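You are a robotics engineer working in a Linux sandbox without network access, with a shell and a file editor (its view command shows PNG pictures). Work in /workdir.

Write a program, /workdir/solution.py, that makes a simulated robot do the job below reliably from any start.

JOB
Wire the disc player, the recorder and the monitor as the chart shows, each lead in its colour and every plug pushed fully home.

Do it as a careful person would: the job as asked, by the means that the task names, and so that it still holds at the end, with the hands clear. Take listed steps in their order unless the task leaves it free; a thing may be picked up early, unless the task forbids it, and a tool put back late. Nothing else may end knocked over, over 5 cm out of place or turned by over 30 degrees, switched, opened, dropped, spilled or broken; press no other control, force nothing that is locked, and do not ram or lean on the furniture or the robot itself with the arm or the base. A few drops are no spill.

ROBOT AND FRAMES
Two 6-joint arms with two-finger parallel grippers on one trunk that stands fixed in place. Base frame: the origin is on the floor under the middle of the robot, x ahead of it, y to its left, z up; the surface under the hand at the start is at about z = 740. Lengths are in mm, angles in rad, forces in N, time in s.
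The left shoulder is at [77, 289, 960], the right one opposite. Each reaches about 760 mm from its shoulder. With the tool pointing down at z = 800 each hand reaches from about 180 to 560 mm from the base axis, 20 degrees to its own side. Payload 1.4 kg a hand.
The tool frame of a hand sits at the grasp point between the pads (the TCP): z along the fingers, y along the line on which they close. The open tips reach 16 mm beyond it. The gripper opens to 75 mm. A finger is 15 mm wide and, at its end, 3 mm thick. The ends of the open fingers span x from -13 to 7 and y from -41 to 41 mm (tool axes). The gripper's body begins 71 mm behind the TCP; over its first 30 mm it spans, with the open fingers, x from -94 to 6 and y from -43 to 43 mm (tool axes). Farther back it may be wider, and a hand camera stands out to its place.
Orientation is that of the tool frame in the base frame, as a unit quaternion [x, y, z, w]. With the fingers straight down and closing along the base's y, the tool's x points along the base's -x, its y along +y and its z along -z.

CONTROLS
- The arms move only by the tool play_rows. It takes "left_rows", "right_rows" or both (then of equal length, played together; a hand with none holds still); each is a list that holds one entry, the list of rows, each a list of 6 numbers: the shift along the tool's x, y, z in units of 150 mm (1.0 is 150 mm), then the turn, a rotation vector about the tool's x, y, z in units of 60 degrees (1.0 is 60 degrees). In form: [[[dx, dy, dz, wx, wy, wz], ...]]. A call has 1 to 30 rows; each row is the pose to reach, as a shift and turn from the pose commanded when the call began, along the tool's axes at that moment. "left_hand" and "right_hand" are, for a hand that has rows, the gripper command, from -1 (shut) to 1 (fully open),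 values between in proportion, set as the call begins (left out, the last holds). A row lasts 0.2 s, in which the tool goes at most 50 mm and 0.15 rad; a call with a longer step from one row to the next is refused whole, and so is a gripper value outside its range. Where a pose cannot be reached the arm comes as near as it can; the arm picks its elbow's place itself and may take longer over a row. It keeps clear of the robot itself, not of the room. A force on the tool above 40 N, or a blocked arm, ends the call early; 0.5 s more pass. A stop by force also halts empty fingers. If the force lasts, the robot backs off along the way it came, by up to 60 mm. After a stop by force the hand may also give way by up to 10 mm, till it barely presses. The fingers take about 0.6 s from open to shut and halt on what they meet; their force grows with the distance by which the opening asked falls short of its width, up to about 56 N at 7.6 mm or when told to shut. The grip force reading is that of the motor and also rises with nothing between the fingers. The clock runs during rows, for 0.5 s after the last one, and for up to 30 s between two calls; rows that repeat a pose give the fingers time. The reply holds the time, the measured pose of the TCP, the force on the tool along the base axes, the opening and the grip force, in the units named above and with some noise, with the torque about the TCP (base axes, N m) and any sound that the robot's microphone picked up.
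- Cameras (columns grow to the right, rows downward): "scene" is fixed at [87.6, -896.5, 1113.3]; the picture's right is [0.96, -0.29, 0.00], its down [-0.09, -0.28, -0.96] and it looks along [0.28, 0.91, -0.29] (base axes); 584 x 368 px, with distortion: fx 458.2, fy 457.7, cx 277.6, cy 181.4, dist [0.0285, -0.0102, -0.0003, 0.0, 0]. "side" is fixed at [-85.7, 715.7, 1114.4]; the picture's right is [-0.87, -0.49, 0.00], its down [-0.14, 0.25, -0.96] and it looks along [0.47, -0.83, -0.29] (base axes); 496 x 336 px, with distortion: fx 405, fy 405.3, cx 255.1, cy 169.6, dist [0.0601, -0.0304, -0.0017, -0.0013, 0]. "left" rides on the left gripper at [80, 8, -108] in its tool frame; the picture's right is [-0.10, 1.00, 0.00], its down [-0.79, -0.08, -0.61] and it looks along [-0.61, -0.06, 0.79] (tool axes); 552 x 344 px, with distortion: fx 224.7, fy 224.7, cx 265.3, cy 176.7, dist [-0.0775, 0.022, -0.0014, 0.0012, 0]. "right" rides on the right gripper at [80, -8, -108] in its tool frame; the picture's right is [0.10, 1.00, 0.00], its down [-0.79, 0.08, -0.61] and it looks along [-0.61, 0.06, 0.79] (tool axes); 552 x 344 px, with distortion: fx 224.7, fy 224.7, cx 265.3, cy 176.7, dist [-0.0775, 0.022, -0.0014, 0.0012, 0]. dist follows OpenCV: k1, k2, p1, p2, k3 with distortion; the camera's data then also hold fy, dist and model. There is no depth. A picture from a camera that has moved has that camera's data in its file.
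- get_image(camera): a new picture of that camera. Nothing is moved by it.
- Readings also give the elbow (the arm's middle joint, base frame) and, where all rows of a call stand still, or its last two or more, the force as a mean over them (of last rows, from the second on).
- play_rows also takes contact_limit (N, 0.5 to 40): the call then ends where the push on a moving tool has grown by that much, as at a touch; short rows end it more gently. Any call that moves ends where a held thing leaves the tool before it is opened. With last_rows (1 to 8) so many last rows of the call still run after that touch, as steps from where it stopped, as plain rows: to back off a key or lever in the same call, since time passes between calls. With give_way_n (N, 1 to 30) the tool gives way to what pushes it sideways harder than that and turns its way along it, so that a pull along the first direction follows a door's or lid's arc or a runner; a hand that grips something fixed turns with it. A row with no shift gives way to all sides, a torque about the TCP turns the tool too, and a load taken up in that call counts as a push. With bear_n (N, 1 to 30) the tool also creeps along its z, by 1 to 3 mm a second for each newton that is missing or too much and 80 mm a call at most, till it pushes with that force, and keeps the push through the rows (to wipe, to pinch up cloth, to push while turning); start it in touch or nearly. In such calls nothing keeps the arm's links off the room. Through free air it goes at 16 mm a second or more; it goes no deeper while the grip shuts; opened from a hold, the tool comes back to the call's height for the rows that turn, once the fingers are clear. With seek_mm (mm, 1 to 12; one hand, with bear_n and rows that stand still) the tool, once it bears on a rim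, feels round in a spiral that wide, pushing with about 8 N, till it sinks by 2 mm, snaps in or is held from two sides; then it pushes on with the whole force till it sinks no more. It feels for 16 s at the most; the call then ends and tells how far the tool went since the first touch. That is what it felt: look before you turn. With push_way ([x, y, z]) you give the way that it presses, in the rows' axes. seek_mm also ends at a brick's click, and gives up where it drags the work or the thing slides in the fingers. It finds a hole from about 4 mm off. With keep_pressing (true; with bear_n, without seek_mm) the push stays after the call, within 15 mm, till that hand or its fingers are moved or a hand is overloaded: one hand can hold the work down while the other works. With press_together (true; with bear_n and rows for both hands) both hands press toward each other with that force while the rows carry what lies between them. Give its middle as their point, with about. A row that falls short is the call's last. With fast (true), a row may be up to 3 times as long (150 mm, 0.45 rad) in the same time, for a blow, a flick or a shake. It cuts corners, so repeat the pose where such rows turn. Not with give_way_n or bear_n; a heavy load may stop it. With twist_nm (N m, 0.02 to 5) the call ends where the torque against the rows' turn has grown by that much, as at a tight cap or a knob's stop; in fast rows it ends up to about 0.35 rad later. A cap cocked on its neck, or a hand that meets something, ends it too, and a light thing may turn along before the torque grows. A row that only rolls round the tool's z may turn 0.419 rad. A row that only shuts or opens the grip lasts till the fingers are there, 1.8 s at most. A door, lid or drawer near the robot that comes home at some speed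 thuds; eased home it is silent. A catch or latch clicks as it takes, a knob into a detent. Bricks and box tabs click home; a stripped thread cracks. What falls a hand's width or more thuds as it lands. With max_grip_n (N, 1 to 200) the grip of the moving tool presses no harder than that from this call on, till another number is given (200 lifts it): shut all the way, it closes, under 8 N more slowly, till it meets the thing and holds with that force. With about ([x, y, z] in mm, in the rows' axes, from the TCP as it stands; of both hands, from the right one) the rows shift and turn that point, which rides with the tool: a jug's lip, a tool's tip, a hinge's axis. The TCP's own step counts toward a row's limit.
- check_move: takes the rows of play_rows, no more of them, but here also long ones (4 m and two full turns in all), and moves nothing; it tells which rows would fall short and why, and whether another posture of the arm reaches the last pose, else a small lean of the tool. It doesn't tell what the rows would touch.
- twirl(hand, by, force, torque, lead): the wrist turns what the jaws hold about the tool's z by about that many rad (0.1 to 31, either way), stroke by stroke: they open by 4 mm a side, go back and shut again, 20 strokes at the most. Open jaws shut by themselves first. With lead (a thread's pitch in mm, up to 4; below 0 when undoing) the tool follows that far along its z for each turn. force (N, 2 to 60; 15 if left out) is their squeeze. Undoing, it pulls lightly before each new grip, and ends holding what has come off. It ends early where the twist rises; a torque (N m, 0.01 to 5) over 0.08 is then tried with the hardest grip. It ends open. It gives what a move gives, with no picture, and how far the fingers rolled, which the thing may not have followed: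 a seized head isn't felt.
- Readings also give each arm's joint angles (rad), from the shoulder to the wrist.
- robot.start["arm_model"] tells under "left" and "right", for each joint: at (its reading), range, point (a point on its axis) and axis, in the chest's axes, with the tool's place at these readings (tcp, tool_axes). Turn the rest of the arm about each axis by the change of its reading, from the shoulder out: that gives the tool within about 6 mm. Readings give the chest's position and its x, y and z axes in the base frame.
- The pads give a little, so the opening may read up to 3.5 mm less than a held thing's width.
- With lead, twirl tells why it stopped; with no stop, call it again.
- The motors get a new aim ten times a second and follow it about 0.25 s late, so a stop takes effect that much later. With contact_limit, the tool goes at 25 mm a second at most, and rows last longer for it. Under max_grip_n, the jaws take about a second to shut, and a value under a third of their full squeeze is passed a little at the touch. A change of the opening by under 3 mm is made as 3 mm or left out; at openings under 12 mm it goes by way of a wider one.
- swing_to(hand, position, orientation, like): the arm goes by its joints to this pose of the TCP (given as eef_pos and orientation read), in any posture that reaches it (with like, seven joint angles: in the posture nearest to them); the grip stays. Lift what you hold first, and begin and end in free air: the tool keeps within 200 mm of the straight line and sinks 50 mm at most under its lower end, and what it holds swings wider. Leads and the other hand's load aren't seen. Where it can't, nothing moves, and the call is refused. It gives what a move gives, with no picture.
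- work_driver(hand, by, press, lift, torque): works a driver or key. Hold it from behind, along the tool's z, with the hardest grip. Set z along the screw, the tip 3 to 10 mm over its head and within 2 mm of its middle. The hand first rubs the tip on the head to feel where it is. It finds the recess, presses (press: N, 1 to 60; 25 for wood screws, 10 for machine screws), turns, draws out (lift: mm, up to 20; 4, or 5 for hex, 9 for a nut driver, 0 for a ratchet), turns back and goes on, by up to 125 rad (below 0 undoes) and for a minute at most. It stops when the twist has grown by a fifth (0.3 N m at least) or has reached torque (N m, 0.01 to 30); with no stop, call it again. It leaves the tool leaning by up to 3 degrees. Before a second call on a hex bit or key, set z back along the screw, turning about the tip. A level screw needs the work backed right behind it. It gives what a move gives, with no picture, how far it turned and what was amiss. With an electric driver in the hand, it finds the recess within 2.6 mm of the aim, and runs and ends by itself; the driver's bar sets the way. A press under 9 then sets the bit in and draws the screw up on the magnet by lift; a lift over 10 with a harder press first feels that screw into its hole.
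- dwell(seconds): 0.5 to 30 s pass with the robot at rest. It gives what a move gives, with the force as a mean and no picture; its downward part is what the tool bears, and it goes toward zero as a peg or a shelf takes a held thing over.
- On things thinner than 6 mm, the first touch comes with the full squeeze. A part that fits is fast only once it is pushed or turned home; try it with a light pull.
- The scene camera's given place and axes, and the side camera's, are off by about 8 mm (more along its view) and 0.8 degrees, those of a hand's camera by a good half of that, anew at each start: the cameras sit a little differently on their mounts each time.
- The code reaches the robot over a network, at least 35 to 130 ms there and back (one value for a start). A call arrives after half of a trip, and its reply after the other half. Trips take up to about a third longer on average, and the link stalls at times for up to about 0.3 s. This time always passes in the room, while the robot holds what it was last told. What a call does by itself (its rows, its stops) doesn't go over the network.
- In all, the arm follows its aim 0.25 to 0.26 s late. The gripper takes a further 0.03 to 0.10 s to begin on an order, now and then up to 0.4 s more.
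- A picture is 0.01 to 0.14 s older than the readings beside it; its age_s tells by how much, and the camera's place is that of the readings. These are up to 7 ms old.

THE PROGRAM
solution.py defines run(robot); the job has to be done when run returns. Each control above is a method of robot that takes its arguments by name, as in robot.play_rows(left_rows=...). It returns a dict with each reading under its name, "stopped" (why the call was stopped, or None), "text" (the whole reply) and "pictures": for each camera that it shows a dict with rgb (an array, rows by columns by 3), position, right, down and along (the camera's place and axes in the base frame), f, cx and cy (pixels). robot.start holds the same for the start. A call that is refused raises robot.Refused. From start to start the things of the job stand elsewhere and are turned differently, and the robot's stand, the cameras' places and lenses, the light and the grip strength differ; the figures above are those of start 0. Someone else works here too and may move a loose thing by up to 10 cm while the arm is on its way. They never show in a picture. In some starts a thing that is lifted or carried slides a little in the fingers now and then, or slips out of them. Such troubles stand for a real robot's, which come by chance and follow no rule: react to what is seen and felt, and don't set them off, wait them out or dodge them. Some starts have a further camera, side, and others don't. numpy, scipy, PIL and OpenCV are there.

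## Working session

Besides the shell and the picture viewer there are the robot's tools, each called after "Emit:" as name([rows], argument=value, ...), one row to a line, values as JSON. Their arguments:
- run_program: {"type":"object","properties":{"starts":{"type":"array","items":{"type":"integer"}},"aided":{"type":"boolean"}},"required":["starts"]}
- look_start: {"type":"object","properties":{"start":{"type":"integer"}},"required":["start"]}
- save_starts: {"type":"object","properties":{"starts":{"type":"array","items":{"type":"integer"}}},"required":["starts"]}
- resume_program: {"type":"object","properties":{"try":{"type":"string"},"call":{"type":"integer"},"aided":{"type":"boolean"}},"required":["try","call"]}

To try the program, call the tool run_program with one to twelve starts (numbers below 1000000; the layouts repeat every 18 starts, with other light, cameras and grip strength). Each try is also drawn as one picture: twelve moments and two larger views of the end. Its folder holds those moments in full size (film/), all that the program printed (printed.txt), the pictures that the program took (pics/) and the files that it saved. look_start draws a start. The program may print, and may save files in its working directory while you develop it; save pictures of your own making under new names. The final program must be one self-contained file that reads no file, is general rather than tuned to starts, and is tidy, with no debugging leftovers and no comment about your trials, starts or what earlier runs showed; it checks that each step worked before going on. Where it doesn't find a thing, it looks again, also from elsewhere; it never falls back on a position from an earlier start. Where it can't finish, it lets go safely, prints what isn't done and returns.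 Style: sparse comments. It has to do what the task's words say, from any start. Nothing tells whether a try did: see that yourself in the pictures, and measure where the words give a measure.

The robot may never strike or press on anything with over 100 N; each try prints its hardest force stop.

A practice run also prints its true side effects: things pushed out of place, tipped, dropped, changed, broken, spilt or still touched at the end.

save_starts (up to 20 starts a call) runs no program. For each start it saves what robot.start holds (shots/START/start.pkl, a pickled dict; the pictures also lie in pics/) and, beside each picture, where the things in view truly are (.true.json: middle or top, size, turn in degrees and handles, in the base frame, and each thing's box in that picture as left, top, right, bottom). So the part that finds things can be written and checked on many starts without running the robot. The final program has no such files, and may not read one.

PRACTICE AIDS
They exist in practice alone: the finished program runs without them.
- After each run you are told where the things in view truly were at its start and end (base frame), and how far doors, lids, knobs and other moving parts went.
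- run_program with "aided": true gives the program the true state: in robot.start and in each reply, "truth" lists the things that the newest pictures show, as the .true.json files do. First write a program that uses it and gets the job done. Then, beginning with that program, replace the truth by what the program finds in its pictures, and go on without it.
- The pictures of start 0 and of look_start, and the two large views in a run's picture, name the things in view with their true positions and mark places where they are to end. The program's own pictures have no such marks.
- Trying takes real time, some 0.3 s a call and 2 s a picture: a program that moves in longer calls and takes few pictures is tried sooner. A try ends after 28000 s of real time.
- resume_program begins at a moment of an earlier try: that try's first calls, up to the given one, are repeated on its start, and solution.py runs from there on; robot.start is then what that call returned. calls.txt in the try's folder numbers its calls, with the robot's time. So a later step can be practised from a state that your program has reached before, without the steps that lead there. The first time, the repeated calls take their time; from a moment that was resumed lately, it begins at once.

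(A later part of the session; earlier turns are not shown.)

```bash
cd /workdir && ls && ls w runs && cat w/core.py
```

```text
pics
runs
shots
solution.py
start0
w
runs:
002_start0
003_start0
004_start0
005_start0

w:
__pycache__
a.png
b.png
ba0.pkl
ba0.py
ba1.py
ba2.pkl
ba2.py
c.png
cam.py
core.py
dev.py
fing0.py
fing1.py
kfit.py
kin.py
left_mean.png
lib.py
mont.py
mounts.pkl
panel.py
rect0.py
right_mean.png
stiff.py
import itertools

import cv2
import numpy as np
from scipy.optimize import least_squares
from scipy.spatial.transform import Rotation

UP = np.array([0., 0., 1.])
JOINTS = [0, 1, 3, 4, 5, 6]


# ---------------------------------------------------------------- geometry

def turn(w):
    return cv2.Rodrigues(np.asarray(w, float))[0]


def turn_of(R):
    return Rotation.from_matrix(R).as_rotvec()


def unit(v):
    return v / np.linalg.norm(v, axis=-1, keepdims=True)


def ahead(yaw):
    return np.array([np.cos(yaw), np.sin(yaw), 0.])


def tool_axes(yaw, pitch):
    """Fingers down, swung by pitch toward the heading yaw."""
    return turn([0, 0, yaw]) @ turn([0, -pitch, 0]) @ np.diag([-1., 1., -1.])


class View:
    """A picture with its lens, the camera's pose and the mask of what the fingers leave free."""

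    def __init__(self, pic):
        self.rgb = pic['rgb'].astype(np.float32)
        self.f = np.array([pic['f'], pic.get('fy', pic['f'])])
        self.c = np.array([pic['cx'], pic['cy']])
        self.dist = np.array(pic.get('dist', np.zeros(5)), float)
        self.p = np.array(pic['position'], float)
        self.R = Rotation.from_matrix(np.array([pic['right'], pic['down'], pic['along']]).T).as_matrix()
        self.free = np.ones(self.rgb.shape[:2], np.float32)

    def pixels(self, X, pose=None):
        p, R = pose or (self.p, self.R)
        X = (X - p) @ R
        depth = np.maximum(X[..., 2], .4 * np.hypot(X[..., 0], X[..., 1]) + 1e-6)
        x, y = X[..., 0] / depth, X[..., 1] / depth
        k1, k2, p1, p2, k3 = self.dist
        r2 = x * x + y * y
        d = 1 + r2 * (k1 + r2 * (k2 + r2 * k3))
        return np.stack([x * d + 2 * p1 * x * y + p2 * (r2 + 2 * x * x),
                         y * d + 2 * p2 * x * y + p1 * (r2 + 2 * y * y)], -1) * self.f + self.c

    def sample(self, X, image=None):
        at = self.pixels(X).astype(np.float32)
        return (cv2.remap(self.rgb if image is None else image, at, None, cv2.INTER_LINEAR),
                cv2.remap(self.free, at, None, cv2.INTER_LINEAR))


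# ---------------------------------------------------------------- the front panels

INK = {'yellow': (205, 165, 35), 'white': (205, 205, 205), 'red': (185, 40, 35), 'black': (115, 130, 142)}
WORD_WIDTH = {'VIDEO': 24.5, 'AUDIO': 25.5, 'LEFT': 19.5, 'RIGHT': 24.5, 'ANT': 16.3, 'IN': 7.6, 'OUT': 16.5}
SOCKET_HEIGHT = 43.
DOTS = 2.


class Panel:
    """A drawing of a front panel: u runs right and v up from its first socket, in mm."""

    def __init__(self, name, face, ink, span, title, vent, sockets):
        self.name, self.span, self.sockets = name, span, sockets
        self.corner = np.array([span[0] - 10, 50])
        s = 8
        image = np.empty((100 * s, (span[1] - span[0] + 20) * s, 3), np.float32)
        image[:] = face

        def at(u, v):
            return int((u - self.corner[0]) * s), int((self.corner[1] - v) * s)

        def write(text, u, v, width, height):
            m = np.zeros((160, 110 * len(text)), np.uint8)
            cv2.putText(m, text, (10, 120), cv2.FONT_HERSHEY_SIMPLEX, 4, 255, 17)
            x, y, w, h = cv2.boundingRect(m)
            m = cv2.resize(m[y:y + h, x:x + w], (int(width * s), int(height * s)), interpolation=cv2.INTER_AREA)
            x, y = at(u - width / 2, v + height / 2)
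            part = image[y:y + m.shape[0], x:x + m.shape[1]]
            part += m[..., None] / 255 * (ink - part)

        self.marks = []
        for label, (u, colour) in sockets.items():
            hole = 3.1 if colour == 'black' else 2.1
            for r, shade in ((9, INK[colour]), (5, face), (hole + .8, (100, 102, 105)), (hole, (25, 25, 28))):
                cv2.circle(image, at(u, 0), int(r * s), shade, -1)
            for word, v in zip(label.split(), (22.5, 13.9)):
                write(word, u, v, WORD_WIDTH[word], 5.6)
            self.marks += [(u, 0, 11, 10.5), (u, 18, 14, 8)]
        u, v, width = title
        write(name, u, v, width, 7.4)
        self.marks += [(u + k * width / 4, v, width / 4 + 2, 6) for k in (-1, 1)]
        if vent:
            for u in vent[0] + 6 * np.arange(12) - 33:
                cv2.rectangle(image, at(u - 1.2, vent[1] + 7), at(u + 1.2, vent[1] - 7), (30, 30, 30), -1)
            self.marks += [(vent[0] + k * 27, vent[1], 13, 9) for k in (-1, 1)]
        self.image = cv2.resize(image, None, fx=DOTS / s, fy=DOTS / s, interpolation=cv2.INTER_AREA)

    def cut(self, mark, blur):
        """The drawing around a mark, and the (u, v) of its first pixel."""
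        u, v, a, b = mark
        x, y = int((u - a - self.corner[0]) * DOTS), int((self.corner[1] - v - b) * DOTS)
        part = self.image[y - 6:y + int(2 * b * DOTS) + 6, x - 6:x + int(2 * a * DOTS) + 6]
        part = cv2.GaussianBlur(part, (0, 0), blur[0] * DOTS, sigmaY=blur[1] * DOTS)[6:-6, 6:-6]
        return part, self.corner + np.array([x + .5, -y - .5]) / DOTS


PANELS = [
    Panel('DISC PLAYER', (130, 134, 140), (35, 35, 38), (-120, 114), (-79.6, -28.4, 74), (73.7, -28.7),
          {'VIDEO OUT': (0, 'yellow'), 'LEFT OUT': (40, 'white'), 'RIGHT OUT': (80, 'red')}),
    Panel('RECORDER', (32, 38, 48), (190, 190, 190), (-33, 333), (4.4, -26.6, 55), None,
          {'VIDEO IN': (0, 'yellow'), 'LEFT IN': (40, 'white'), 'RIGHT IN': (80, 'red'), 'ANT IN': (145, 'black'),
           'VIDEO OUT': (210, 'yellow'), 'AUDIO OUT': (250, 'white'), 'ANT OUT': (295, 'black')}),
    Panel('MONITOR', (175, 165, 140), (40, 38, 35), (-23, 187), (5.6, -28.3, 47), (150.4, -28.2),
          {'ANT IN': (0, 'black'), 'VIDEO IN': (41, 'yellow'), 'AUDIO IN': (80.5, 'white'),
           'VIDEO OUT': (136.5, 'yellow')}),
]


def on_panel(place, u, v):
    x, y, yaw, z = place
    u, v = np.broadcast_arrays(u, v)
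    return np.stack([x + u * np.sin(yaw), y - u * np.cos(yaw), z + v], -1)


def likeness(image, free, pattern, least=.55):
    """Normalised colour correlation over the free pixels only."""
    def corr(a, b):
        return cv2.matchTemplate(np.ascontiguousarray(a), np.ascontiguousarray(b), cv2.TM_CCORR)

    one = np.ones(pattern.shape[:2], np.float32)
    n = np.maximum(corr(free, one), 1e-3)
    image, pattern = image - image.mean((0, 1)), pattern - pattern.mean((0, 1))
    seen = image * free[..., None]
    both, a, b = corr(seen, pattern), corr((seen * image).sum(2), one), corr(free, (pattern ** 2).sum(2))
    for k in range(3):
        sa, sb = corr(seen[..., k], one), corr(free, pattern[..., k])
        both, a, b = both - sa * sb / n, a - sa * sa / n, b - sb * sb / n
    return np.where(n > least * one.size, both / np.sqrt(np.maximum(a, n) * np.maximum(b, n)), -1)


def match_marks(view, d, place, margin):
    """Rings and print of panel d, found near where place puts them: (d, u, v, pixel, score)."""
    found, m = [], int(margin * DOTS)
    for mark in PANELS[d].marks:
        u, v = mark[:2]
        px = view.pixels(on_panel(place, u + np.array([0, 1, 0]), v + np.array([0, 0, 1])))
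        scale = np.linalg.norm(px[1:] - px[0], axis=1)
        if scale.min() < .3 or (px[0] < 0).any() or (px[0] > view.free.shape[::-1]).any():
            continue
        pattern, first = PANELS[d].cut(mark, .7 / scale)
        h, w = pattern.shape[:2]
        image, free = view.sample(on_panel(place, *np.meshgrid(first[0] + np.arange(-m, w + m) / DOTS,
                                                               first[1] - np.arange(-m, h + m) / DOTS)))
        if free.mean() < .2:
            continue
        score = likeness(image, free, pattern)
        j, i = np.unravel_index(score.argmax(), score.shape)
        if not (0 < min(i, j) and max(i, j) < 2 * m) or score[j, i] < .7 or score[j - 1:j + 2, i - 1:i + 2].min() < 0:
            continue
        di, dj = ((a - c) / 2 / min(a - 2 * b + c, -1e-9) for a, b, c in (score[j, i - 1:i + 2], score[j - 1:j + 2, i]))
        pixel = view.pixels(on_panel(place, u + (i + di - m) / DOTS, v - (j + dj - m) / DOTS))
        found.append((d, u, v, pixel, score[j, i]))
    return found


def socket_candidates(view, d, z):
    """The best-looking spots for each socket of panel d anywhere in the picture: (score, u, point)."""
    U, V = np.meshgrid(np.arange(-450., 450), np.arange(90., -90, -1))
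    best = {}
    for x in (465, 510, 560, 615):
        k = (x - view.p[0]) / (520 - view.p[0])
        place = (x, view.p[1], 0, view.p[2] + (z - view.p[2]) * k)
        image, free = view.sample(on_panel(place, U, V))
        for u, _ in PANELS[d].sockets.values():
            pattern = cv2.resize(PANELS[d].cut((u, 7.5, 14, 18.5), (1, 1.2))[0], None, fx=1 / DOTS, fy=1 / DOTS)
            score = cv2.matchTemplate(image, pattern, cv2.TM_CCOEFF_NORMED)
            score *= cv2.erode(free, np.ones((15, 15)))[26:26 + score.shape[0], 14:14 + score.shape[1]]
            for _ in range(2):
                j, i = np.unravel_index(score.argmax(), score.shape)
                best.setdefault(u, []).append((score[j, i], u, on_panel(place, U[j, i] + 13.5, V[j, i] - 25.5)))
                score[max(j - 12, 0):j + 12, max(i - 12, 0):i + 12] = 0
    out = []
    for spots in best.values():
        kept = []
        for spot in sorted(spots, key=lambda s: -s[0]):
            if spot[0] > .55 and all(np.linalg.norm(view.pixels(spot[2]) - view.pixels(k[2])) > 6 for k in kept):
                kept.append(spot)
        out += kept[:2]
    return out


# ---------------------------------------------------------------- the fingers in the hand's picture

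# Tool frame, y counted from the pad's face: the outer edge on the camera's side, and the pad's far edge.
FINGER_BACK = np.array([(9, 2.55, 8.8), (9, 6.7, -14.2), (9, 12.2, -27.2), (9, 18.5, -42.2), (9, 22.3, -52.2),
                        (9, 22.6, -59.2)])
FINGER_FRONT = np.array([(-9.5, 0, 7.8), (-17.7, 0, -2.2), (-29.7, .5, -17.2), (-43.4, 1.5, -32.2)])
FINGER_TIP = np.array([9, 1, 12.4])


def finger_points(points, side, width):
    return (points + [0, width / 2, 0]) * [1, side, 1]


def fit_mount(views, mount):
    """The camera's true pose on the hand, from the outline of the fingers in (view, opening) pairs."""
    def pose(x):
        return mount[0] + x[:3], mount[1] @ turn(x[3:] / 100)

    outlines = []
    for view, width in views:
        spots = []
        for side in (-1, 1):
            for line, out in ((FINGER_BACK, side), (FINGER_FRONT, -side))[:1 + (width > 50)]:
                line = finger_points(line, side, width)
                spots += [(a + (b - a) * t, b - a, (0, out, 0)) for a, b in zip(line, line[1:])
                          for t in (.1, .3, .5, .7, .9)]
            spots += [(finger_points(FINGER_TIP, side, width), (0, 1, 0), (0, 0, 1))] * 4
        outlines.append((view, cv2.GaussianBlur(view.rgb, (0, 0), .7).max(2), *map(np.array, zip(*spots))))
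    x = np.zeros(6)
    for reach in (20, 14, 9, 6, 4, 3, 2):
        edges = []
        for view, grey, X, along, out in outlines:
            p = view.pixels(X, pose(x))
            normal = unit(view.pixels(X + unit(along), pose(x)) - p)[:, ::-1] * [1, -1]
            normal *= np.sign(((view.pixels(X + out, pose(x)) - p) * normal).sum(1))[:, None]
            s = np.arange(-reach - 1, reach + 1.01, .25)
            line = cv2.remap(grey, (p[:, None] + normal[:, None] * s[:, None]).astype(np.float32), None, cv2.INTER_LINEAR)
            rise, inside = line[:, 8:] - line[:, :-8], line[:, :-8]
            k = (rise / (inside + 5) / (1 + np.maximum(inside - 60, 0) / 10)).argmax(1)
            rise = rise * (abs(np.arange(rise.shape[1]) - k[:, None]) < 8)
            top = np.maximum(rise - .7 * rise.max(1, keepdims=True), 0) + 1e-9
            edges.append((view, X, normal, p + normal * (top @ s[4:-4] / top.sum(1))[:, None],
                          np.clip(rise.max(1) / 25, 0, 1)))

        def misfit(x):
            r = np.concatenate([((v.pixels(X, pose(x)) - e) * n).sum(1) * w for v, X, n, e, w in edges])
            c = .25 * reach
            return np.r_[np.sign(r) * c * np.sqrt(np.log1p((r / c) ** 2)) / .5, x / [4, 4, 4, .5, .5, .5]]

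        fit = least_squares(misfit, x, method='lm', diff_step=None)
        x = fit.x
    weight = np.concatenate([e[4] for e in edges])
    return pose(x), np.average(abs(fit.fun[:-6]) < 1.2 * weight, weights=weight)


def finger_mask(view, mount, width):
    mask = np.zeros(view.free.shape, np.uint8)

    def fill(points):
        cv2.fillConvexPoly(mask, cv2.convexHull(np.round(view.pixels(points, mount)).astype(np.int32)), 1)

    back = np.vstack([FINGER_TIP, FINGER_BACK, (9, 23, -72)])
    front = np.array([(0, 0, 12.4), (-9, 0, 8.8), (-27, 0, -14.2), (-39, 0, -27.2), (-52, 0, -42.2), (-65, 0, -52.2),
                      (-80, 0, -59.2), (-90, 0, -72)])
    for side in (-1, 1):
        for k in range(len(back) - 1):
            fill(finger_points(np.vstack([back[k:k + 2], back[k:k + 2] * [1, 0, 1], front[k:k + 2]]), side, width))
    fill(np.array([(x, y, z) for x in (9, -90) for y in (-50, 50) for z in (-62, -105)]))
    return 1 - cv2.dilate(mask, np.ones((3, 3))).astype(np.float32)


# ---------------------------------------------------------------- one arm

STIFFNESS = np.array([80., 80, 80, 10, 10, 10])


class Arm:
    """Kinematics and joint-level control of one arm through the rows of play_rows."""

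    def __init__(self, robot, side):
        self.robot, self.side = robot, side
        start, model = robot.start, robot.start['arm_model'][side]
        chest, axes = np.array(start['chest position']), np.array(start['chest axes']).T
        self.zero, self.limits = np.array(model['at'])[JOINTS], np.array(model['range'])[JOINTS]
        self.points = np.array(model['point'])[JOINTS] @ axes.T + chest
        self.axes = unit(np.array(model['axis'])[JOINTS] @ axes.T)
        self.home = axes @ model['tcp'] + chest, Rotation.from_matrix(axes @ np.array(model['tool_axes']).T).as_matrix()
        self.q, self.play = self.zero.copy(), np.zeros(6)
        self.order = self.q.copy()
        self.lag = np.array([-np.ones(6), np.ones(6)])
        self.way = np.zeros(6)
        self.mounts, self.mount = [], None
        self.read(start)

    def chain(self, q):
        """The tool's pose, and each joint's point and axis."""
        R, t, points, axes = np.eye(3), np.zeros(3), [], []
        for point, axis, angle in zip(self.points, self.axes, q - self.zero):
            points.append(R @ point + t)
            axes.append(R @ axis)
            R = R @ turn(axis * angle)
            t = points[-1] - R @ point
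        return R @ self.home[0] + t, R @ self.home[1], np.array(points), np.array(axes)

    def jacobian(self, q, point=np.zeros(3)):
        p, R, points, axes = self.chain(q)
        return np.vstack([np.cross(axes, p + R @ point - points).T, axes.T])

    def solve(self, p, R, q, model=None):
        for _ in range(30):
            p1, R1 = (model or self.chain)(q)[:2]
            J = self.jacobian(q) * np.repeat([1, 200], 3)[:, None]
            step = np.linalg.solve(J.T @ J + np.eye(6), J.T @ np.r_[p - p1, 200 * turn_of(R @ R1.T)])
            q = q + step * min(1, .4 / (abs(step).max() + 1e-12))
            if abs(step).max() < 1e-4:
                break
        return q

    def weight(self, q):
        """The rough torque of gravity on each joint, N m."""
        p, R, points, axes = self.chain(q)
        masses = np.array([0, 1.4, 1., .45, .4, .75])
        centres = np.array([points[0], points[1:3].mean(0), points[2:4].mean(0), points[4], points[5],
                            p + R @ [-35, 0, -90]])
        return np.array([axes[j] @ np.cross(masses[j:] @ (centres[j:] - points[j]), -9.81e-3 * UP) for j in range(6)])

    def slack(self, q):
        """How far an order must lead each joint to overcome its friction."""
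        return np.array([.007, .002, .002, .013, .013, .012]) + np.array([0, .0019, .0026, .004, 0, 0]) * abs(self.weight(q))

    def read(self, reply):
        self.reply = reply
        self.width = reply[self.side + '_width']
        self.note(np.array(reply[self.side + '_joint angles'])[JOINTS])

    def note(self, q):
        self.play = np.clip(self.play + (q - self.q) / .0035, -1, 1)
        self.q = q

    def send(self, orders, opening=None, **options):
        """Play joint orders as rows; steps that are too long are split."""
        path = [self.order]
        for q in orders:
            (p0, R0), (p1, R1) = self.chain(path[-1])[:2], self.chain(q)[:2]
            n = int(max(np.linalg.norm(p1 - p0) / 44, np.linalg.norm(turn_of(R0.T @ R1)) / .13)) + 1
            path += list(np.linspace(path[-1], q, n + 1)[1:])
        if opening is not None:
            options[self.side + '_hand'] = float(np.clip(opening / 37.55 - 1, -1, 1))
        for k in range(1, len(path), 30):
            p0, R0 = self.chain(self.order)[:2]
            rows = [np.r_[(p - p0) @ R0 / 150, turn_of(R0.T @ R) * 3 / np.pi].tolist()
                    for p, R, _, _ in map(self.chain, path[k:k + 30])]
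            self.read(self.robot.play_rows(**{self.side + '_rows': [rows]}, **options))
            self.order = path[k:k + 30][-1]
            if self.reply['stopped']:
                self.order, self.way = self.q.copy(), np.zeros(6)
                return False
        return True

    def follow(self, path, opening=None, rest=1, load=None, **options):
        """Go through joint positions, leading each joint by its friction and by the load it is to bear."""
        lead, way = self.order - self.q, self.way.copy()
        orders, last = [], self.q
        for k, q in enumerate(path):
            moves = abs(q - last) > 4e-4
            turned = moves & (np.sign(q - last) != way)
            way[moves] = np.sign(q - last)[moves]
            fresh = np.where(way > 0, self.lag[1], self.lag[0]) * self.slack(q)
            lead = np.where(turned | (abs(q - self.q) > .06), fresh, lead)
            orders.append(q + lead + (0 if load is None else load[k]))
            last = q
        before, self.way = self.q, way
        return self.send(orders + orders[-1:] * rest, opening, **options)


# ---------------------------------------------------------------- where things truly are

class World:
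    """A Kalman filter over the panels' places and the errors of both arms, fed by the hand cameras."""

    # offsets, play, sag, base tilt, mount, and what remains of the camera's pose
    ARM_SPREAD = np.r_[.025, .02, .025, .05, .05, .05, [.003] * 6, .001, .001, .002, .01, .01, .003, .012, .012,
                       [2.5] * 3, [.007] * 3, [.7] * 3, [.004] * 3]

    def __init__(self):
        self.x = np.r_[520, 280, 0, 520, 150, 0, 520, -230, 0, 740 + SOCKET_HEIGHT, np.zeros(64)]
        self.P = np.diag(np.r_[[60, 300, .2] * 3, 1.5, self.ARM_SPREAD, self.ARM_SPREAD] ** 2)
        self.known = [False] * 3
        self.seen_at = {}

    @property
    def table(self):
        return self.x[9] - SOCKET_HEIGHT

    def place(self, d, x=None):
        x = self.x if x is None else x
        return (*x[3 * d:3 * d + 3], x[9])

    def socket(self, d, label):
        return on_panel(self.place(d), PANELS[d].sockets[label][0], 0.), ahead(self.place(d)[2])

    @staticmethod
    def part(arm):
        return slice(10, 42) if arm.side == 'left' else slice(42, 74)

    def camera(self, arm, q, x=None, slopes=False):
        e = (self.x if x is None else x)[self.part(arm)]
        weight = arm.weight(q)
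        p, R, points, axes = arm.chain(q + e[:6] + e[6:12] * arm.play + e[12:18] * weight)
        tilt, rest, base = turn([*e[18:20], 0]), turn(e[29:32]), arm.points[0]
        tcp = base + tilt @ (p - base) + e[26:29]
        R = rest @ tilt @ R
        p, Rc = tcp + R @ (arm.mount[0] + e[20:23]), R @ arm.mount[1] @ turn(e[23:26])
        if not slopes:
            return p, Rc

        def about(axes, point):
            return np.vstack([np.cross(axes, p - point).T, axes.T])

        joints, zero = about(axes, points), np.zeros((3, 3))
        return (p, Rc), np.hstack([joints, joints * arm.play, joints * weight, about(np.eye(3)[:2], base),
                                   np.vstack([R, zero]), np.vstack([zero, Rc]), np.vstack([np.eye(3), zero]),
                                   about(np.eye(3), tcp)])

    def tool(self, arm, q=None):
        p, R = self.camera(arm, arm.q if q is None else q)
        R = R @ arm.mount[1].T
        return p - R @ arm.mount[0], R

    def age(self, arm, doubt=1.):
        """Forget the remainder of the last picture as the arm moves on."""
        moved = abs(arm.q - self.seen_at.get(arm.side, arm.q + 1)).max()
        self.seen_at[arm.side] = arm.q
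        keep = .85 * np.exp(-moved / .15)
        k = np.arange(74)[self.part(arm)][26:]
        self.x[k] *= keep
        self.P[k] *= keep
        self.P[:, k] *= keep
        self.P[k, k] += (1 - keep ** 2) * (doubt * self.ARM_SPREAD[26:]) ** 2
        self.P[range(9), range(9)] += np.tile([.1, .1, .0004], 3) ** 2

    def update(self, arm, view, marks, guess=None, noise=.3):
        """The state and covariance that the marks lead to, and which marks agree with it."""
        x = self.x.copy() if guess is None else guess
        d, u, v, seen, score = map(np.array, zip(*marks))
        rows = np.arange(len(d))
        for soft in (30, 10, 4, 2, 1.2, 1):
            pose, slopes = self.camera(arm, arm.q, x, True)
            yaw = x[3 * d + 2]
            X = on_panel((x[3 * d], x[3 * d + 1], yaw, x[9]), u, v)
            px = view.pixels(X, pose)
            G = np.stack([view.pixels(X + e * .01, pose) - px for e in np.eye(3)], -1) * 100
            H = np.zeros((len(d), 2, 74))
            H[rows, :, 3 * d], H[rows, :, 3 * d + 1], H[:, :, 9] = G[..., 0], G[..., 1], G[..., 2]
            H[rows, :, 3 * d + 2] = G[..., 0] * (u * np.cos(yaw))[:, None] + G[..., 1] * (u * np.sin(yaw))[:, None]
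            H[:, :, self.part(arm)] = np.concatenate([-G, np.cross(G, (X - pose[0])[:, None])], -1) @ slopes
            miss = np.linalg.norm(seen - px, axis=1)
            spread = noise * np.where(v == 0, 1, 1.4) * (1 + 5 * np.maximum(.9 - score, 0))
            H = H.reshape(-1, 74)
            S = H @ self.P @ H.T + np.diag(np.repeat(spread ** 2 * (1 + (miss / soft) ** 2) ** 2, 2))
            gain = np.linalg.solve(S, H @ self.P).T
            x = self.x + gain @ ((seen - px).ravel() + H @ (x - self.x))
        P = self.P - gain @ H @ self.P
        return x, (P + P.T) / 2, miss < 1.3

    def track(self, arm, view, panels, x=None, margins=(6,)):
        """Match the panels' marks and fit the state to them, without adopting it."""
        x, P, marks = self.x if x is None else x, self.P, []
        for margin in margins:
            view.p, view.R = self.camera(arm, arm.q, x)
            marks = [m for d in panels for m in match_marks(view, d, self.place(d, x), margin)]
            if len(marks) < 2:
                return self.x, self.P, []
            x, P, good = self.update(arm, view, marks, x.copy())
            marks = list(itertools.compress(marks, good))
        return x, P, marks

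    def search(self, arm, view, d):
        """Look for panel d anywhere in the picture."""
        view.p, view.R = self.camera(arm, arm.q)
        pairs = []
        for a, b in itertools.combinations(socket_candidates(view, d, self.x[9]), 2):
            gap = (a[2] - view.p) / (a[2] - view.p)[0] - (b[2] - view.p) / (b[2] - view.p)[0]
            if a[1] != b[1] and abs(gap[2]) < .35 * abs(gap[1]) and 400 < view.p[0] + (b[1] - a[1]) / gap[1] < 700:
                pairs.append((a[0] + b[0], (b[1] - a[1]) / gap[1],
                              [(d, s[1], 0, view.pixels(s[2]), 1) for s in (a, b)], a))
        best = None
        for _, depth, marks, a in sorted(pairs, key=lambda p: -p[0])[:6]:
            x = self.x.copy()
            spot = view.p + (a[2] - view.p) / (a[2] - view.p)[0] * depth
            x[3 * d:3 * d + 3] = spot[0], spot[1] + a[1], 0
            eye = view.p, view.R
            x = self.update(arm, view, marks, x, 1.)[0]
            x, P, marks = self.track(arm, view, [d], x, (10, 6, 3))
            view.p, view.R = eye
            worth = sum(m[4] > .8 for m in marks)
            if worth >= 6 and (best is None or worth > best[0]):
                best = worth, x, P
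        if best:
            _, self.x, self.P = best
            self.known[d] = True

    def observe(self, arm, view, doubt=1., search=False):
        """Take in a hand picture; afterwards the view has its true pose. Gives the marks that were seen."""
        self.age(arm, doubt)
        panels = [d for d in range(3) if self.known[d]]
        k = np.arange(74)[self.part(arm)][:6]
        if search and self.P[k, k].max() > .03 ** 2:
            for d in (1, 0, 2):
                self.search(arm, view, d)
        else:
            x, P, marks = self.track(arm, view, panels, margins=(12, 4) if search or doubt > 1 else (5,))
            if len(marks) >= 2:
                self.x, self.P = x, P
            for d in range(3):
                if search and not self.known[d]:
                    self.search(arm, view, d)
            view.marks = marks
        view.p, view.R = self.camera(arm, arm.q)
```

```bash
cd /workdir && cat w/dev.py && cat solution.py && cat runs/005_start0/printed.txt | head -120
```

```text
import sys,time,pickle
sys.path.insert(0,'/workdir/w')
from core import *
np.set_printoptions(precision=2,suppress=True,linewidth=200)
rad=np.radians
class Cell:
    def __init__(s,robot):
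        s.robot=robot;s.arms={h:Arm(robot,h) for h in('left','right')};s.world=World();s.log=[]
        for a in s.arms.values():
            v=View(robot.start['pictures'][a.side]);p,R=a.home
            a.mounts.append(np.r_[(v.p-p)@R,turn_of(R.T@v.R)]);a.mount=s.nominal(a);a.views=[(v,a.width)]
            a.mount,ok=fit_mount(a.views,a.mount);print(a.side,'mount',a.mount[0],ok)
    def nominal(s,a):
        m=np.median(a.mounts,0);return m[:3],turn(m[3:])
    def look(s,a,tag='',**kw):
        r=s.robot.get_image(camera=a.side);pic=r['pictures'][a.side];s.truth=r.get('truth')
        v=View(pic);p,R=a.chain(a.q)[:2]
        a.mounts.append(np.r_[(v.p-p)@R,turn_of(R.T@v.R)]);m=s.nominal(a);R=v.R@m[1].T
        a.note(a.solve(v.p-R@m[0],R,a.q))
        v.free=finger_mask(v,a.mount,a.width);v.marks=[]
        t=time.time();b=s.world.camera(a,a.q);s.world.observe(a,v,**kw)
        print('look',a.side,tag,len(v.marks),s.world.known,'jump',v.p+140*v.R[:,2]-b[0]-140*b[1][:,2],np.degrees(turn_of(v.R@b[1].T)),'%.2fs'%(time.time()-t))
        s.log.append(dict(side=a.side,tag=tag,pic=pic,q=a.q,order=a.order,play=a.play,width=a.width,pose=(v.p,v.R),mount=a.mount,x=s.world.x.copy(),truth=s.truth,tool=s.world.tool(a)))
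        return v
    def path(s,a,p,R,step=30.):
        p0,R0=s.world.tool(a);w=turn_of(R0.T@R);p=np.array(p,float)
        n=int(max(np.linalg.norm(p-p0)/step,np.linalg.norm(w)/.1*30/step))+1;q=a.q;out=[]
        for t in np.arange(1,n+1)/n:
            q=a.solve(p0+(p-p0)*t,R0@turn(w*t),q,lambda q:s.world.tool(a,q));out.append(q)
        return out
    def move(s,a,p,R,opening=None,step=30.,**kw):
        P=s.path(a,p,R,step);ok=a.follow(P,opening,**kw);p1,R1=s.world.tool(a)
        print('move',a.side,np.array(p,float),'err',p1-p,np.degrees(turn_of(R1@R.T)),'dq',(a.q-P[-1])*1000,'lead',(a.order-a.q)/a.slack(a.q),a.reply['stopped'] or '')
        return ok
import sys
sys.path.insert(0,'/workdir/w')
from dev import *
def run(robot):
    c=Cell(robot);L,R=c.arms['left'],c.arms['right']
    c.move(R,[290,-380,950],tool_axes(0,0))
    for a,s in((L,1),(R,-1)):
        for p,yaw,pitch,o in[([320,40,870],0,25,75),([330,230,860],10,25,0),([330,300,830],-15,30,75),([350,150,820],20,30,0),([350,-60,830],-10,30,75),([330,60,960],0,-15,13),([330,300,960],0,-15,37),([300,380,950],0,0,75)]:
            c.move(a,np.array(p)*[1,s,1],tool_axes(rad(yaw*s),rad(pitch)),o,rest=2)
            v=c.look(a,search=True)
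            print(c.world.x[:10]*([1,1,57.3]*3+[1]))
    print(c.world.x[10:].reshape(2,-1)*100)
    pickle.dump(c.log,open('log.pkl','wb'))
left mount [  81.83    7.11 -104.32] 0.9073894751233711
right mount [  78.06   -8.05 -103.84] 0.8777612747855141
move right [ 290. -380.  950.] err [-0.31 -0.51 -3.05] [-0.02  0.39 -0.57] dq [-2.18  7.35  5.58 -6.58  2.28  7.74] lead [-0.69  0.43  0.65 -0.51  0.82 -1.64] 
move left [320.  40. 870.] err [-2.63  2.78 -6.18] [0.3  0.65 0.09] dq [ -2.01   5.51  17.1  -10.77  -4.99   1.01] lead [ 1.29  0.66 -0.07 -0.31  1.38  0.92] 
look left  0 [True, True, True] jump [ 9.68 -7.05 -2.68] [-1.93 -1.83  1.02] 3.74s
[ 500.36  275.39    1.9   513.08  101.56   -3.72  499.49 -299.98   -6.53  783.27]
move left [330. 230. 860.] err [-2.59 -1.86 -2.3 ] [-0.01  0.46 -0.44] dq [ 7.52  3.4   5.28 -0.96 -2.29  1.05] lead [-2.07 -1.31  0.67 -0.94 -0.82 -1.09] 
look left  0 [True, True, True] jump [-7.66 -2.23  1.26] [-0.86  0.46  3.23] 2.36s
[ 479.5   288.99    5.36  502.7   116.04   -0.29  513.6  -287.1    -3.15  783.18]
move left [330. 300. 830.] err [-0.94 -1.18 -1.11] [ 0.08  0.07 -0.18] dq [ 5.44  0.58  4.7  -4.35  2.29  1.35] lead [-1.78  0.94  0.69 -0.74 -1.18 -1.11] 
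look left  18 [True, True, True] jump [-0.22  1.14 -0.34] [-0.23  0.14  0.64] 0.18s
[ 477.74  293.04    5.96  502.72  120.12    0.33  517.99 -283.32   -2.57  783.24]
move left [350. 150. 820.] err [ 0.46  2.17 -0.7 ] [ 0.4  -0.13  0.13] dq [ 0.72  1.37  2.57 -3.44  3.49 -2.56] lead [ 0.9   0.91 -1.18  1.22  0.73  1.21] 
look left  18 [True, True, True] jump [-1.   -1.19 -0.07] [-0.14 -0.01 -0.48] 0.16s
[ 477.83  290.03    5.55  501.46  117.29   -0.04  514.12 -286.25   -3.01  783.23]
move left [350. -60. 830.] err [-2.91  2.48 -2.6 ] [ 0.36  0.49 -0.38] dq [ 0.5  -2.38 12.68 -1.84 -3.36 -5.73] lead [ 0.93  1.11 -1.79  1.12 -0.74 -0.52] 
look left  25 [True, True, True] jump [-3.95 -2.14 -0.35] [ 0.53 -0.09 -0.61] 0.24s
[ 477.68  285.24    4.86  498.9   112.28   -0.78  505.65 -289.83   -3.64  783.31]
move left [330.  60. 960.] err [  2.9  -15.32 -18.61] [-0.55 -5.96 -1.43] dq [  43.34  -48.5   117.14 -163.85   46.32   32.77] lead [-7.19  3.23 -8.71 13.13 -4.56 -3.73] 
look left  31 [True, True, True] jump [ 1.87 -1.9  -1.36] [-0.18 -0.76 -0.13] 0.28s
[ 477.24  284.61    4.72  498.01  111.61   -0.89  504.18 -290.29   -3.59  783.38]
move left [330. 300. 960.] err [  4.81 -12.56 -19.36] [-0.38 -5.26 -1.29] dq [  38.1   -55.99  121.18 -158.12   -8.31   14.34] lead [-6.44  4.32 -9.25 12.21  1.64 -2.2 ] 
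look left  22 [True, True, True] jump [ 0.34 -0.3  -0.35] [-0.35  0.07 -0.03] 0.19s
[ 477.84  284.37    4.69  498.53  111.37   -0.89  504.67 -290.55   -3.6   783.45]
move left [300. 380. 950.] err [  9.18 -15.26 -25.09] [-0.57 -5.64 -1.53] dq [  41.37  -51.47  143.64 -186.39  -35.85   15.77] lead [-6.91  2.91 -8.12 12.48  1.76 -2.31] 
look left  18 [True, True, True] jump [-0.36 -0.   -0.41] [-0.05  0.2  -0.15] 0.17s
[ 478.16  284.09    4.6   498.66  111.09   -0.96  504.31 -290.85   -3.67  783.48]
move right [320. -40. 870.] err [-2.95  1.25 -0.66] [-0.1   0.22  0.32] dq [ 7.62  0.22  1.64  2.88 -1.05  2.56] lead [-0.09  0.99 -1.11 -1.19  1.08  0.79] 
look right  0 [True, True, True] jump [3.5  1.85 3.32] [-1.95 -4.35  1.41] 3.47s
[ 478.81  289.41    5.35  501.47  116.57   -0.26  511.96 -284.95   -3.03  783.63]
move right [ 330. -230.  860.] err [-0.74 -0.75 -1.33] [ 0.12  0.21 -0.25] dq [-2.78  1.76  3.4  -2.08 -2.    1.73] lead [-0.6  -1.16  0.79 -0.87 -0.85 -1.14] 
look right  27 [True, True, True] jump [0.27 0.85 0.39] [0.41 0.03 0.42] 0.21s
[ 479.02  289.74    5.4   501.78  116.82   -0.24  512.13 -284.16   -2.9   783.65]
move right [ 330. -300.  830.] err [-0.47  1.09  0.57] [ 0.15 -0.19 -0.24] dq [ 3.49 -6.59  4.63 -2.55  1.4   8.21] lead [-1.5   1.66  0.68 -0.85 -1.11 -1.68] 
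look right  28 [True, True, True] jump [-0.07  0.97 -0.3 ] [-0.13 -0.14 -0.14] 0.25s
[ 479.07  288.75    5.3   501.65  115.66   -0.39  510.85 -285.17   -2.94  783.71]
move right [ 350. -150.  820.] err [-1.39 -1.57 -2.39] [-0.38  0.14  0.32] dq [ 0.45  2.09  8.83 -8.47 -0.29 -8.98] lead [ 0.94  0.86 -1.64  1.54  1.02  1.75] 
look right  23 [True, True, True] jump [-0.78 -1.04 -0.27] [ 0.22 -0.    0.06] 0.18s
[ 479.1   289.07    5.34  501.77  115.97   -0.36  511.18 -284.77   -2.94  783.62]
move right [350.  60. 830.] err [-2.07 -1.5  -0.09] [-0.33  0.17  0.49] dq [ 1.79 -5.04  7.6   1.29  0.16 -5.98] lead [ 0.74  1.23 -1.47  0.92 -1.01 -0.5 ] 
look right  21 [True, True, True] jump [ 2.2   0.64 -0.39] [-0.36 -0.14 -0.22] 0.18s
[ 479.09  289.72    5.5   502.28  116.69   -0.2   512.85 -284.03   -2.79  783.68]
move right [330. -60. 960.] err [  8.37  16.57 -21.12] [ 0.62 -7.36  1.24] dq [  43.26  -47.09  118.09 -186.59   59.22   36.79] lead [-7.18  3.16 -8.74 14.87 -5.56 -4.07] 
look right  29 [True, True, True] jump [ 3.98  0.35 -1.14] [ 0.83 -0.71  0.03] 0.24s
[ 479.18  289.35    5.49  502.21  116.38   -0.19  513.04 -284.47   -2.78  783.99]
move right [ 330. -300.  960.] err [  6.7   12.44 -21.93] [ 0.18 -5.46  1.18] dq [  38.9   -50.3   122.6  -170.02   -4.96   17.18] lead [-6.56  3.98 -9.39 12.97  1.38 -2.43] 
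look right  23 [True, True, True] jump [ 0.1   0.95 -2.14] [0.42 0.67 0.28] 0.20s
[ 479.33  290.66    5.64  502.81  117.68   -0.04  514.6  -282.87   -2.53  783.95]
move right [ 300. -380.  950.] err [ 10.27  13.84 -24.22] [ 0.41 -5.84  1.15] dq [  37.92  -50.27  139.55 -186.84  -33.15   17.86] lead [-6.42  2.88 -7.86 12.54  1.55 -2.49] 
look right  24 [True, True, True] jump [-1.35  0.42 -1.02] [-0.14  0.3   0.18] 0.21s
[ 479.3   289.95    5.59  502.63  116.91   -0.09  513.99 -283.57   -2.54  783.91]
[[   0.07    1.35    0.67   -3.6     0.5     8.38   -0.26   -0.03   -0.09   -0.05   -0.11   -0.05    0.      0.03    0.13    0.67    0.45   -0.      0.07   -2.25  -40.37  -26.29   82.37   -0.46
     0.34    0.05  -35.9    -6.97  -19.86   -0.19    0.22   -0.15]
 [   2.62    0.46    1.3    -5.31    5.81   -2.89   -0.05   -0.09   -0.06   -0.04   -0.06   -0.02    0.      0.04    0.2     0.32   -0.13    0.      0.79   -1.71 -207.54   -3.1    64.92   -0.36
    -0.49   -0.41  -41.76   44.    -61.87    0.11    0.54    0.27]]
```

```bash
cd /workdir && head -c 3000 runs/005_start0/calls.txt; python -c "
import pickle,numpy as np
np.set_printoptions(precision=3,suppress=True,linewidth=200)
s=pickle.load(open('shots/0/start.pkl','rb'))
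print(s.keys())
for k,v in s['arm_model']['left'].items(): print(k,v)
print(s['text'])
L=pickle.load(open('runs/005_start0/log.pkl','rb'))
for l in L: print(l['side'],l['q'],l['order'])
print(L[0]['truth'])
"
```

```text
1 2.3 s play_rows
2 4.4 s play_rows
3 4.5 s get_image
4 10.7 s play_rows
5 10.9 s get_image
6 15.3 s play_rows
7 15.4 s get_image
8 18.1 s play_rows
9 18.2 s get_image
10 21.0 s play_rows
11 21.2 s get_image
12 23.9 s play_rows
13 24.0 s get_image
14 27.4 s play_rows
15 27.5 s get_image
16 29.8 s play_rows
17 29.9 s get_image
18 33.5 s play_rows
19 33.7 s get_image
20 39.6 s play_rows
21 39.8 s get_image
22 42.0 s play_rows
23 42.2 s get_image
24 44.9 s play_rows
25 45.1 s get_image
26 47.9 s play_rows
27 48.0 s get_image
28 50.5 s play_rows
29 50.6 s get_image
30 53.9 s play_rows
31 54.1 s get_image
32 56.4 s play_rows
33 56.5 s get_image
dict_keys(['stopped', 'text', 'time', 'left_eef_pos', 'left_orientation', 'left_wrist_force', 'left_moment', 'left_width', 'left_gripper_force', 'left_joint angles', 'left_elbow', 'right_eef_pos', 'right_orientation', 'right_wrist_force', 'right_moment', 'right_width', 'right_gripper_force', 'right_joint angles', 'right_elbow', 'chest position', 'chest axes', 'pictures', 'arm_model'])
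at [0.5517, 0.30002, 0.0, 1.42401, 1.41267, 1.57743, 0.55048]
range [[-2.58309, 3.01942], [-1.53589, 2.05949], [0.0, 0.0], [0.03491, 3.05433], [-1.53589, 1.53589], [0.03491, 3.10669], [-2.05949, 2.05949]]
point [[60.0, 300.0, -40.9], [77.0, 289.5, 0.0], [77.0, 289.5, 0.0], [143.5, 248.6, 252.2], [357.5, 116.9, 274.1], [391.4, 96.0, 200.3], [358.1, 116.8, 164.8]]
axis [[0.0, 0.0, -1.0], [0.5242, 0.8516, 0.0], [0.0, 0.0, 0.0], [0.5242, 0.8516, 0.0], [0.5242, 0.8516, 0.0], [0.8516, -0.5242, 0.0049], [-0.0077, -0.0031, 1.0]]
slides [False, False, False, False, False, False, False]
tcp [315.1, 117.3, 33.5]
tool_axes [[-1.0, 0.0012, -0.0077], [0.0012, 1.0, 0.0031], [0.0077, 0.0031, -1.0]]
time: 0.0
left_eef_pos: [315.1, 117.3, 993.5]
left_orientation: [0.001, 1.0, 0.002, 0.003]
left_wrist_force: [0.2, -0.3, -0.8]
left_moment: [0.01, 0.0, -0.01]
left_width: 75.1
left_gripper_force: 0.0
left_joint angles: [0.552, 0.3, 0.0, 1.424, 1.412, 1.578, 0.55]
left_elbow: [143.0, 249.0, 1211.9]
right_eef_pos: [333.1, -210.3, 993.3]
right_orientation: [-0.004, 1.0, 0.006, 0.0]
right_wrist_force: [0.8, -0.4, 0.0]
right_moment: [0.02, 0.01, 0.03]
right_width: 75.1
right_gripper_force: 0.1
right_joint angles: [0.271, 0.216, 0.0, 1.532, 1.389, 1.559, 0.264]
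right_elbow: [134.0, -279.0, 1217.9]
chest position: [-0.1, -0.1, 960.0]
chest axes: [[1.0, 0.0, 0.0], [0.0, 1.0, 0.0], [0.0, 0.0, 1.0]]
left [0.845 0.293 1.961 0.598 1.889 0.8  ] [0.854 0.304 1.961 0.594 1.906 0.81 ]
left [ 0.314 -0.066  2.392  0.474  1.757  0.426] [ 0.301 -0.08   2.401  0.46   1.747  0.415]
left [-0.049 -0.07   2.581  0.159  1.41  -0.354] [-0.061 -0.06   2.591  0.147  1.395 -0.366]
left [0.589 0.236 2.26  0.34  1.968 0.78 ] [0.594 0.249 2.243 0.356 1.979 0.792]
left [0.96  0.626 1.623 0.533 1.907 0.626] [0.967 0.649 1.596 0.549 1.898 0.621]
left [0.62  0.684 1.088 1.514 1.449 0.514] [0.57  0.755 0.955 1.688 1.393 0.47 ]
left [ 0.019  0.364  1.592  1.393  1.55  -0.077] [-0.026  0.439  1.455  1.567  1.571 -0.101]
left [-0.246  0.057  1.968  1.057  1.536 -0.34 ] [-0.294  0.096  1.839  1.231  1.559 -0.368]
right [0.855 0.288 1.946 0.614 1.893 0.802] [0.854 0.305 1.928 0.594 1.906 0.81 ]
right [ 0.268 -0.04   2.377  0.449  1.689  0.457] [ 0.265 -0.053  2.389  0.435  1.678  0.445]
right [-0.069 -0.073  2.581  0.163  1.361 -0.238] [-0.08  -0.055  2.59   0.15   1.347 -0.257]
right [0.558 0.246 2.262 0.34  1.913 0.883] [0.566 0.259 2.241 0.363 1.926 0.902]
right [0.936 0.634 1.615 0.545 1.858 0.734] [0.94  0.662 1.59  0.558 1.846 0.727]
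right [0.606 0.688 1.094 1.512 1.404 0.624] [0.557 0.755 0.963 1.695 1.34  0.579]
right [0.016 0.368 1.595 1.399 1.505 0.045] [-0.03   0.436  1.46   1.582  1.524  0.016]
right [-0.256  0.046  1.969  1.07   1.49  -0.222] [-0.302  0.082  1.846  1.244  1.511 -0.252]
[{'name': 'yellow lead', 'centre': [302.0, 311.0, 743.0], 'corners': [[251.0, 342.0, 742.0], [245.0, 288.0, 742.0], [375.0, 262.0, 746.0], [385.0, 341.0, 746.0]], 'top_z': 746.0}, {'name': 'yellow plug', 'centre': [411.0, 338.0, 746.0], 'size': [13.0, 13.0, 56.0], 'yaw': -97.0, 'tilt': 90, 'foot_top_z': [740.0, 753.0]}, {'name': 'yellow plug', 'centre': [401.0, 259.0, 746.0], 'size': [13.0, 13.0, 56.0], 'yaw': -97.0, 'tilt': 90, 'foot_top_z': [740.0, 753.0]}, {'name': 'white lead', 'centre': [298.0, -35.0, 744.0], 'corners': [[264.0, 12.0, 742.0], [245.0, -45.0, 745.0], [369.0, -95.0, 746.0], [373.0, -8.0, 746.0]], 'top_z': 746.0}, {'name': 'white plug', 'centre': [397.0, -16.0, 746.0], 'size': [13.0, 13.0, 56.0], 'yaw': -108.0, 'tilt': 90, 'foot_top_z': [740.0, 753.0]}, {'name': 'white plug', 'centre': [394.0, -103.0, 746.0], 'size': [13.0, 13.0, 56.0], 'yaw': -107.0, 'tilt': 90, 'foot_top_z': [739.0, 754.0]}, {'name': 'red lead', 'centre': [313.0, 193.0, 743.0], 'corners': [[258.0, 224.0, 742.0], [261.0, 172.0, 742.0], [388.0, 146.0, 746.0], [395.0, 226.0, 746.0]], 'top_z': 746.0}, {'name': 'red plug', 'centre': [421.0, 224.0, 746.0], 'size': [13.0, 13.0, 56.0], 'yaw': -95.0, 'tilt': 90, 'foot_top_z': [740.0, 753.0]}, {'name': 'red plug', 'centre': [414.0, 144.0, 746.0], 'size': [13.0, 13.0, 56.0], 'yaw': -95.0, 'tilt': 90, 'foot_top_z': [740.0, 753.0]}, {'name': 'black lead', 'centre': [336.0, -97.0, 743.0], 'corners': [[301.0, -55.0, 742.0], [285.0, -114.0, 742.0], [405.0, -147.0, 746.0], [416.0, -68.0, 746.0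]], 'top_z': 746.0}, {'name': 'black plug', 'centre': [440.0, -71.0, 746.0], 'size': [13.0, 13.0, 52.0], 'yaw': -98.0, 'tilt': 90, 'foot_top_z': [740.0, 753.0]}, {'name': 'black plug', 'centre': [429.0, -151.0, 746.0], 'size': [13.0, 13.0, 52.0], 'yaw': -98.0, 'tilt': 90, 'foot_top_z': [740.0, 753.0]}, {'name': 'yellow lead', 'centre': [332.0, -415.0, 743.0], 'corners': [[411.0, -374.0, 746.0], [278.0, -390.0, 742.0], [278.0, -444.0, 742.0], [411.0, -454.0, 746.0]], 'top_z': 746.0}, {'name': 'yellow plug', 'centre': [437.0, -374.0, 746.0], 'size': [13.0, 13.0, 56.0], 'yaw': -90.0, 'tilt': 90, 'foot_top_z': [740.0, 753.0]}, {'name': 'yellow plug', 'centre': [437.0, -454.0, 746.0], 'size': [13.0, 13.0, 56.0], 'yaw': -90.0, 'tilt': 90, 'foot_top_z': [740.0, 753.0]}, {'name': 'white lead', 'centre': [283.0, -183.0, 743.0], 'corners': [[262.0, -133.0, 742.0], [230.0, -184.0, 742.0], [327.0, -257.0, 746.0], [368.0, -188.0, 746.0]], 'top_z': 746.0}]
```

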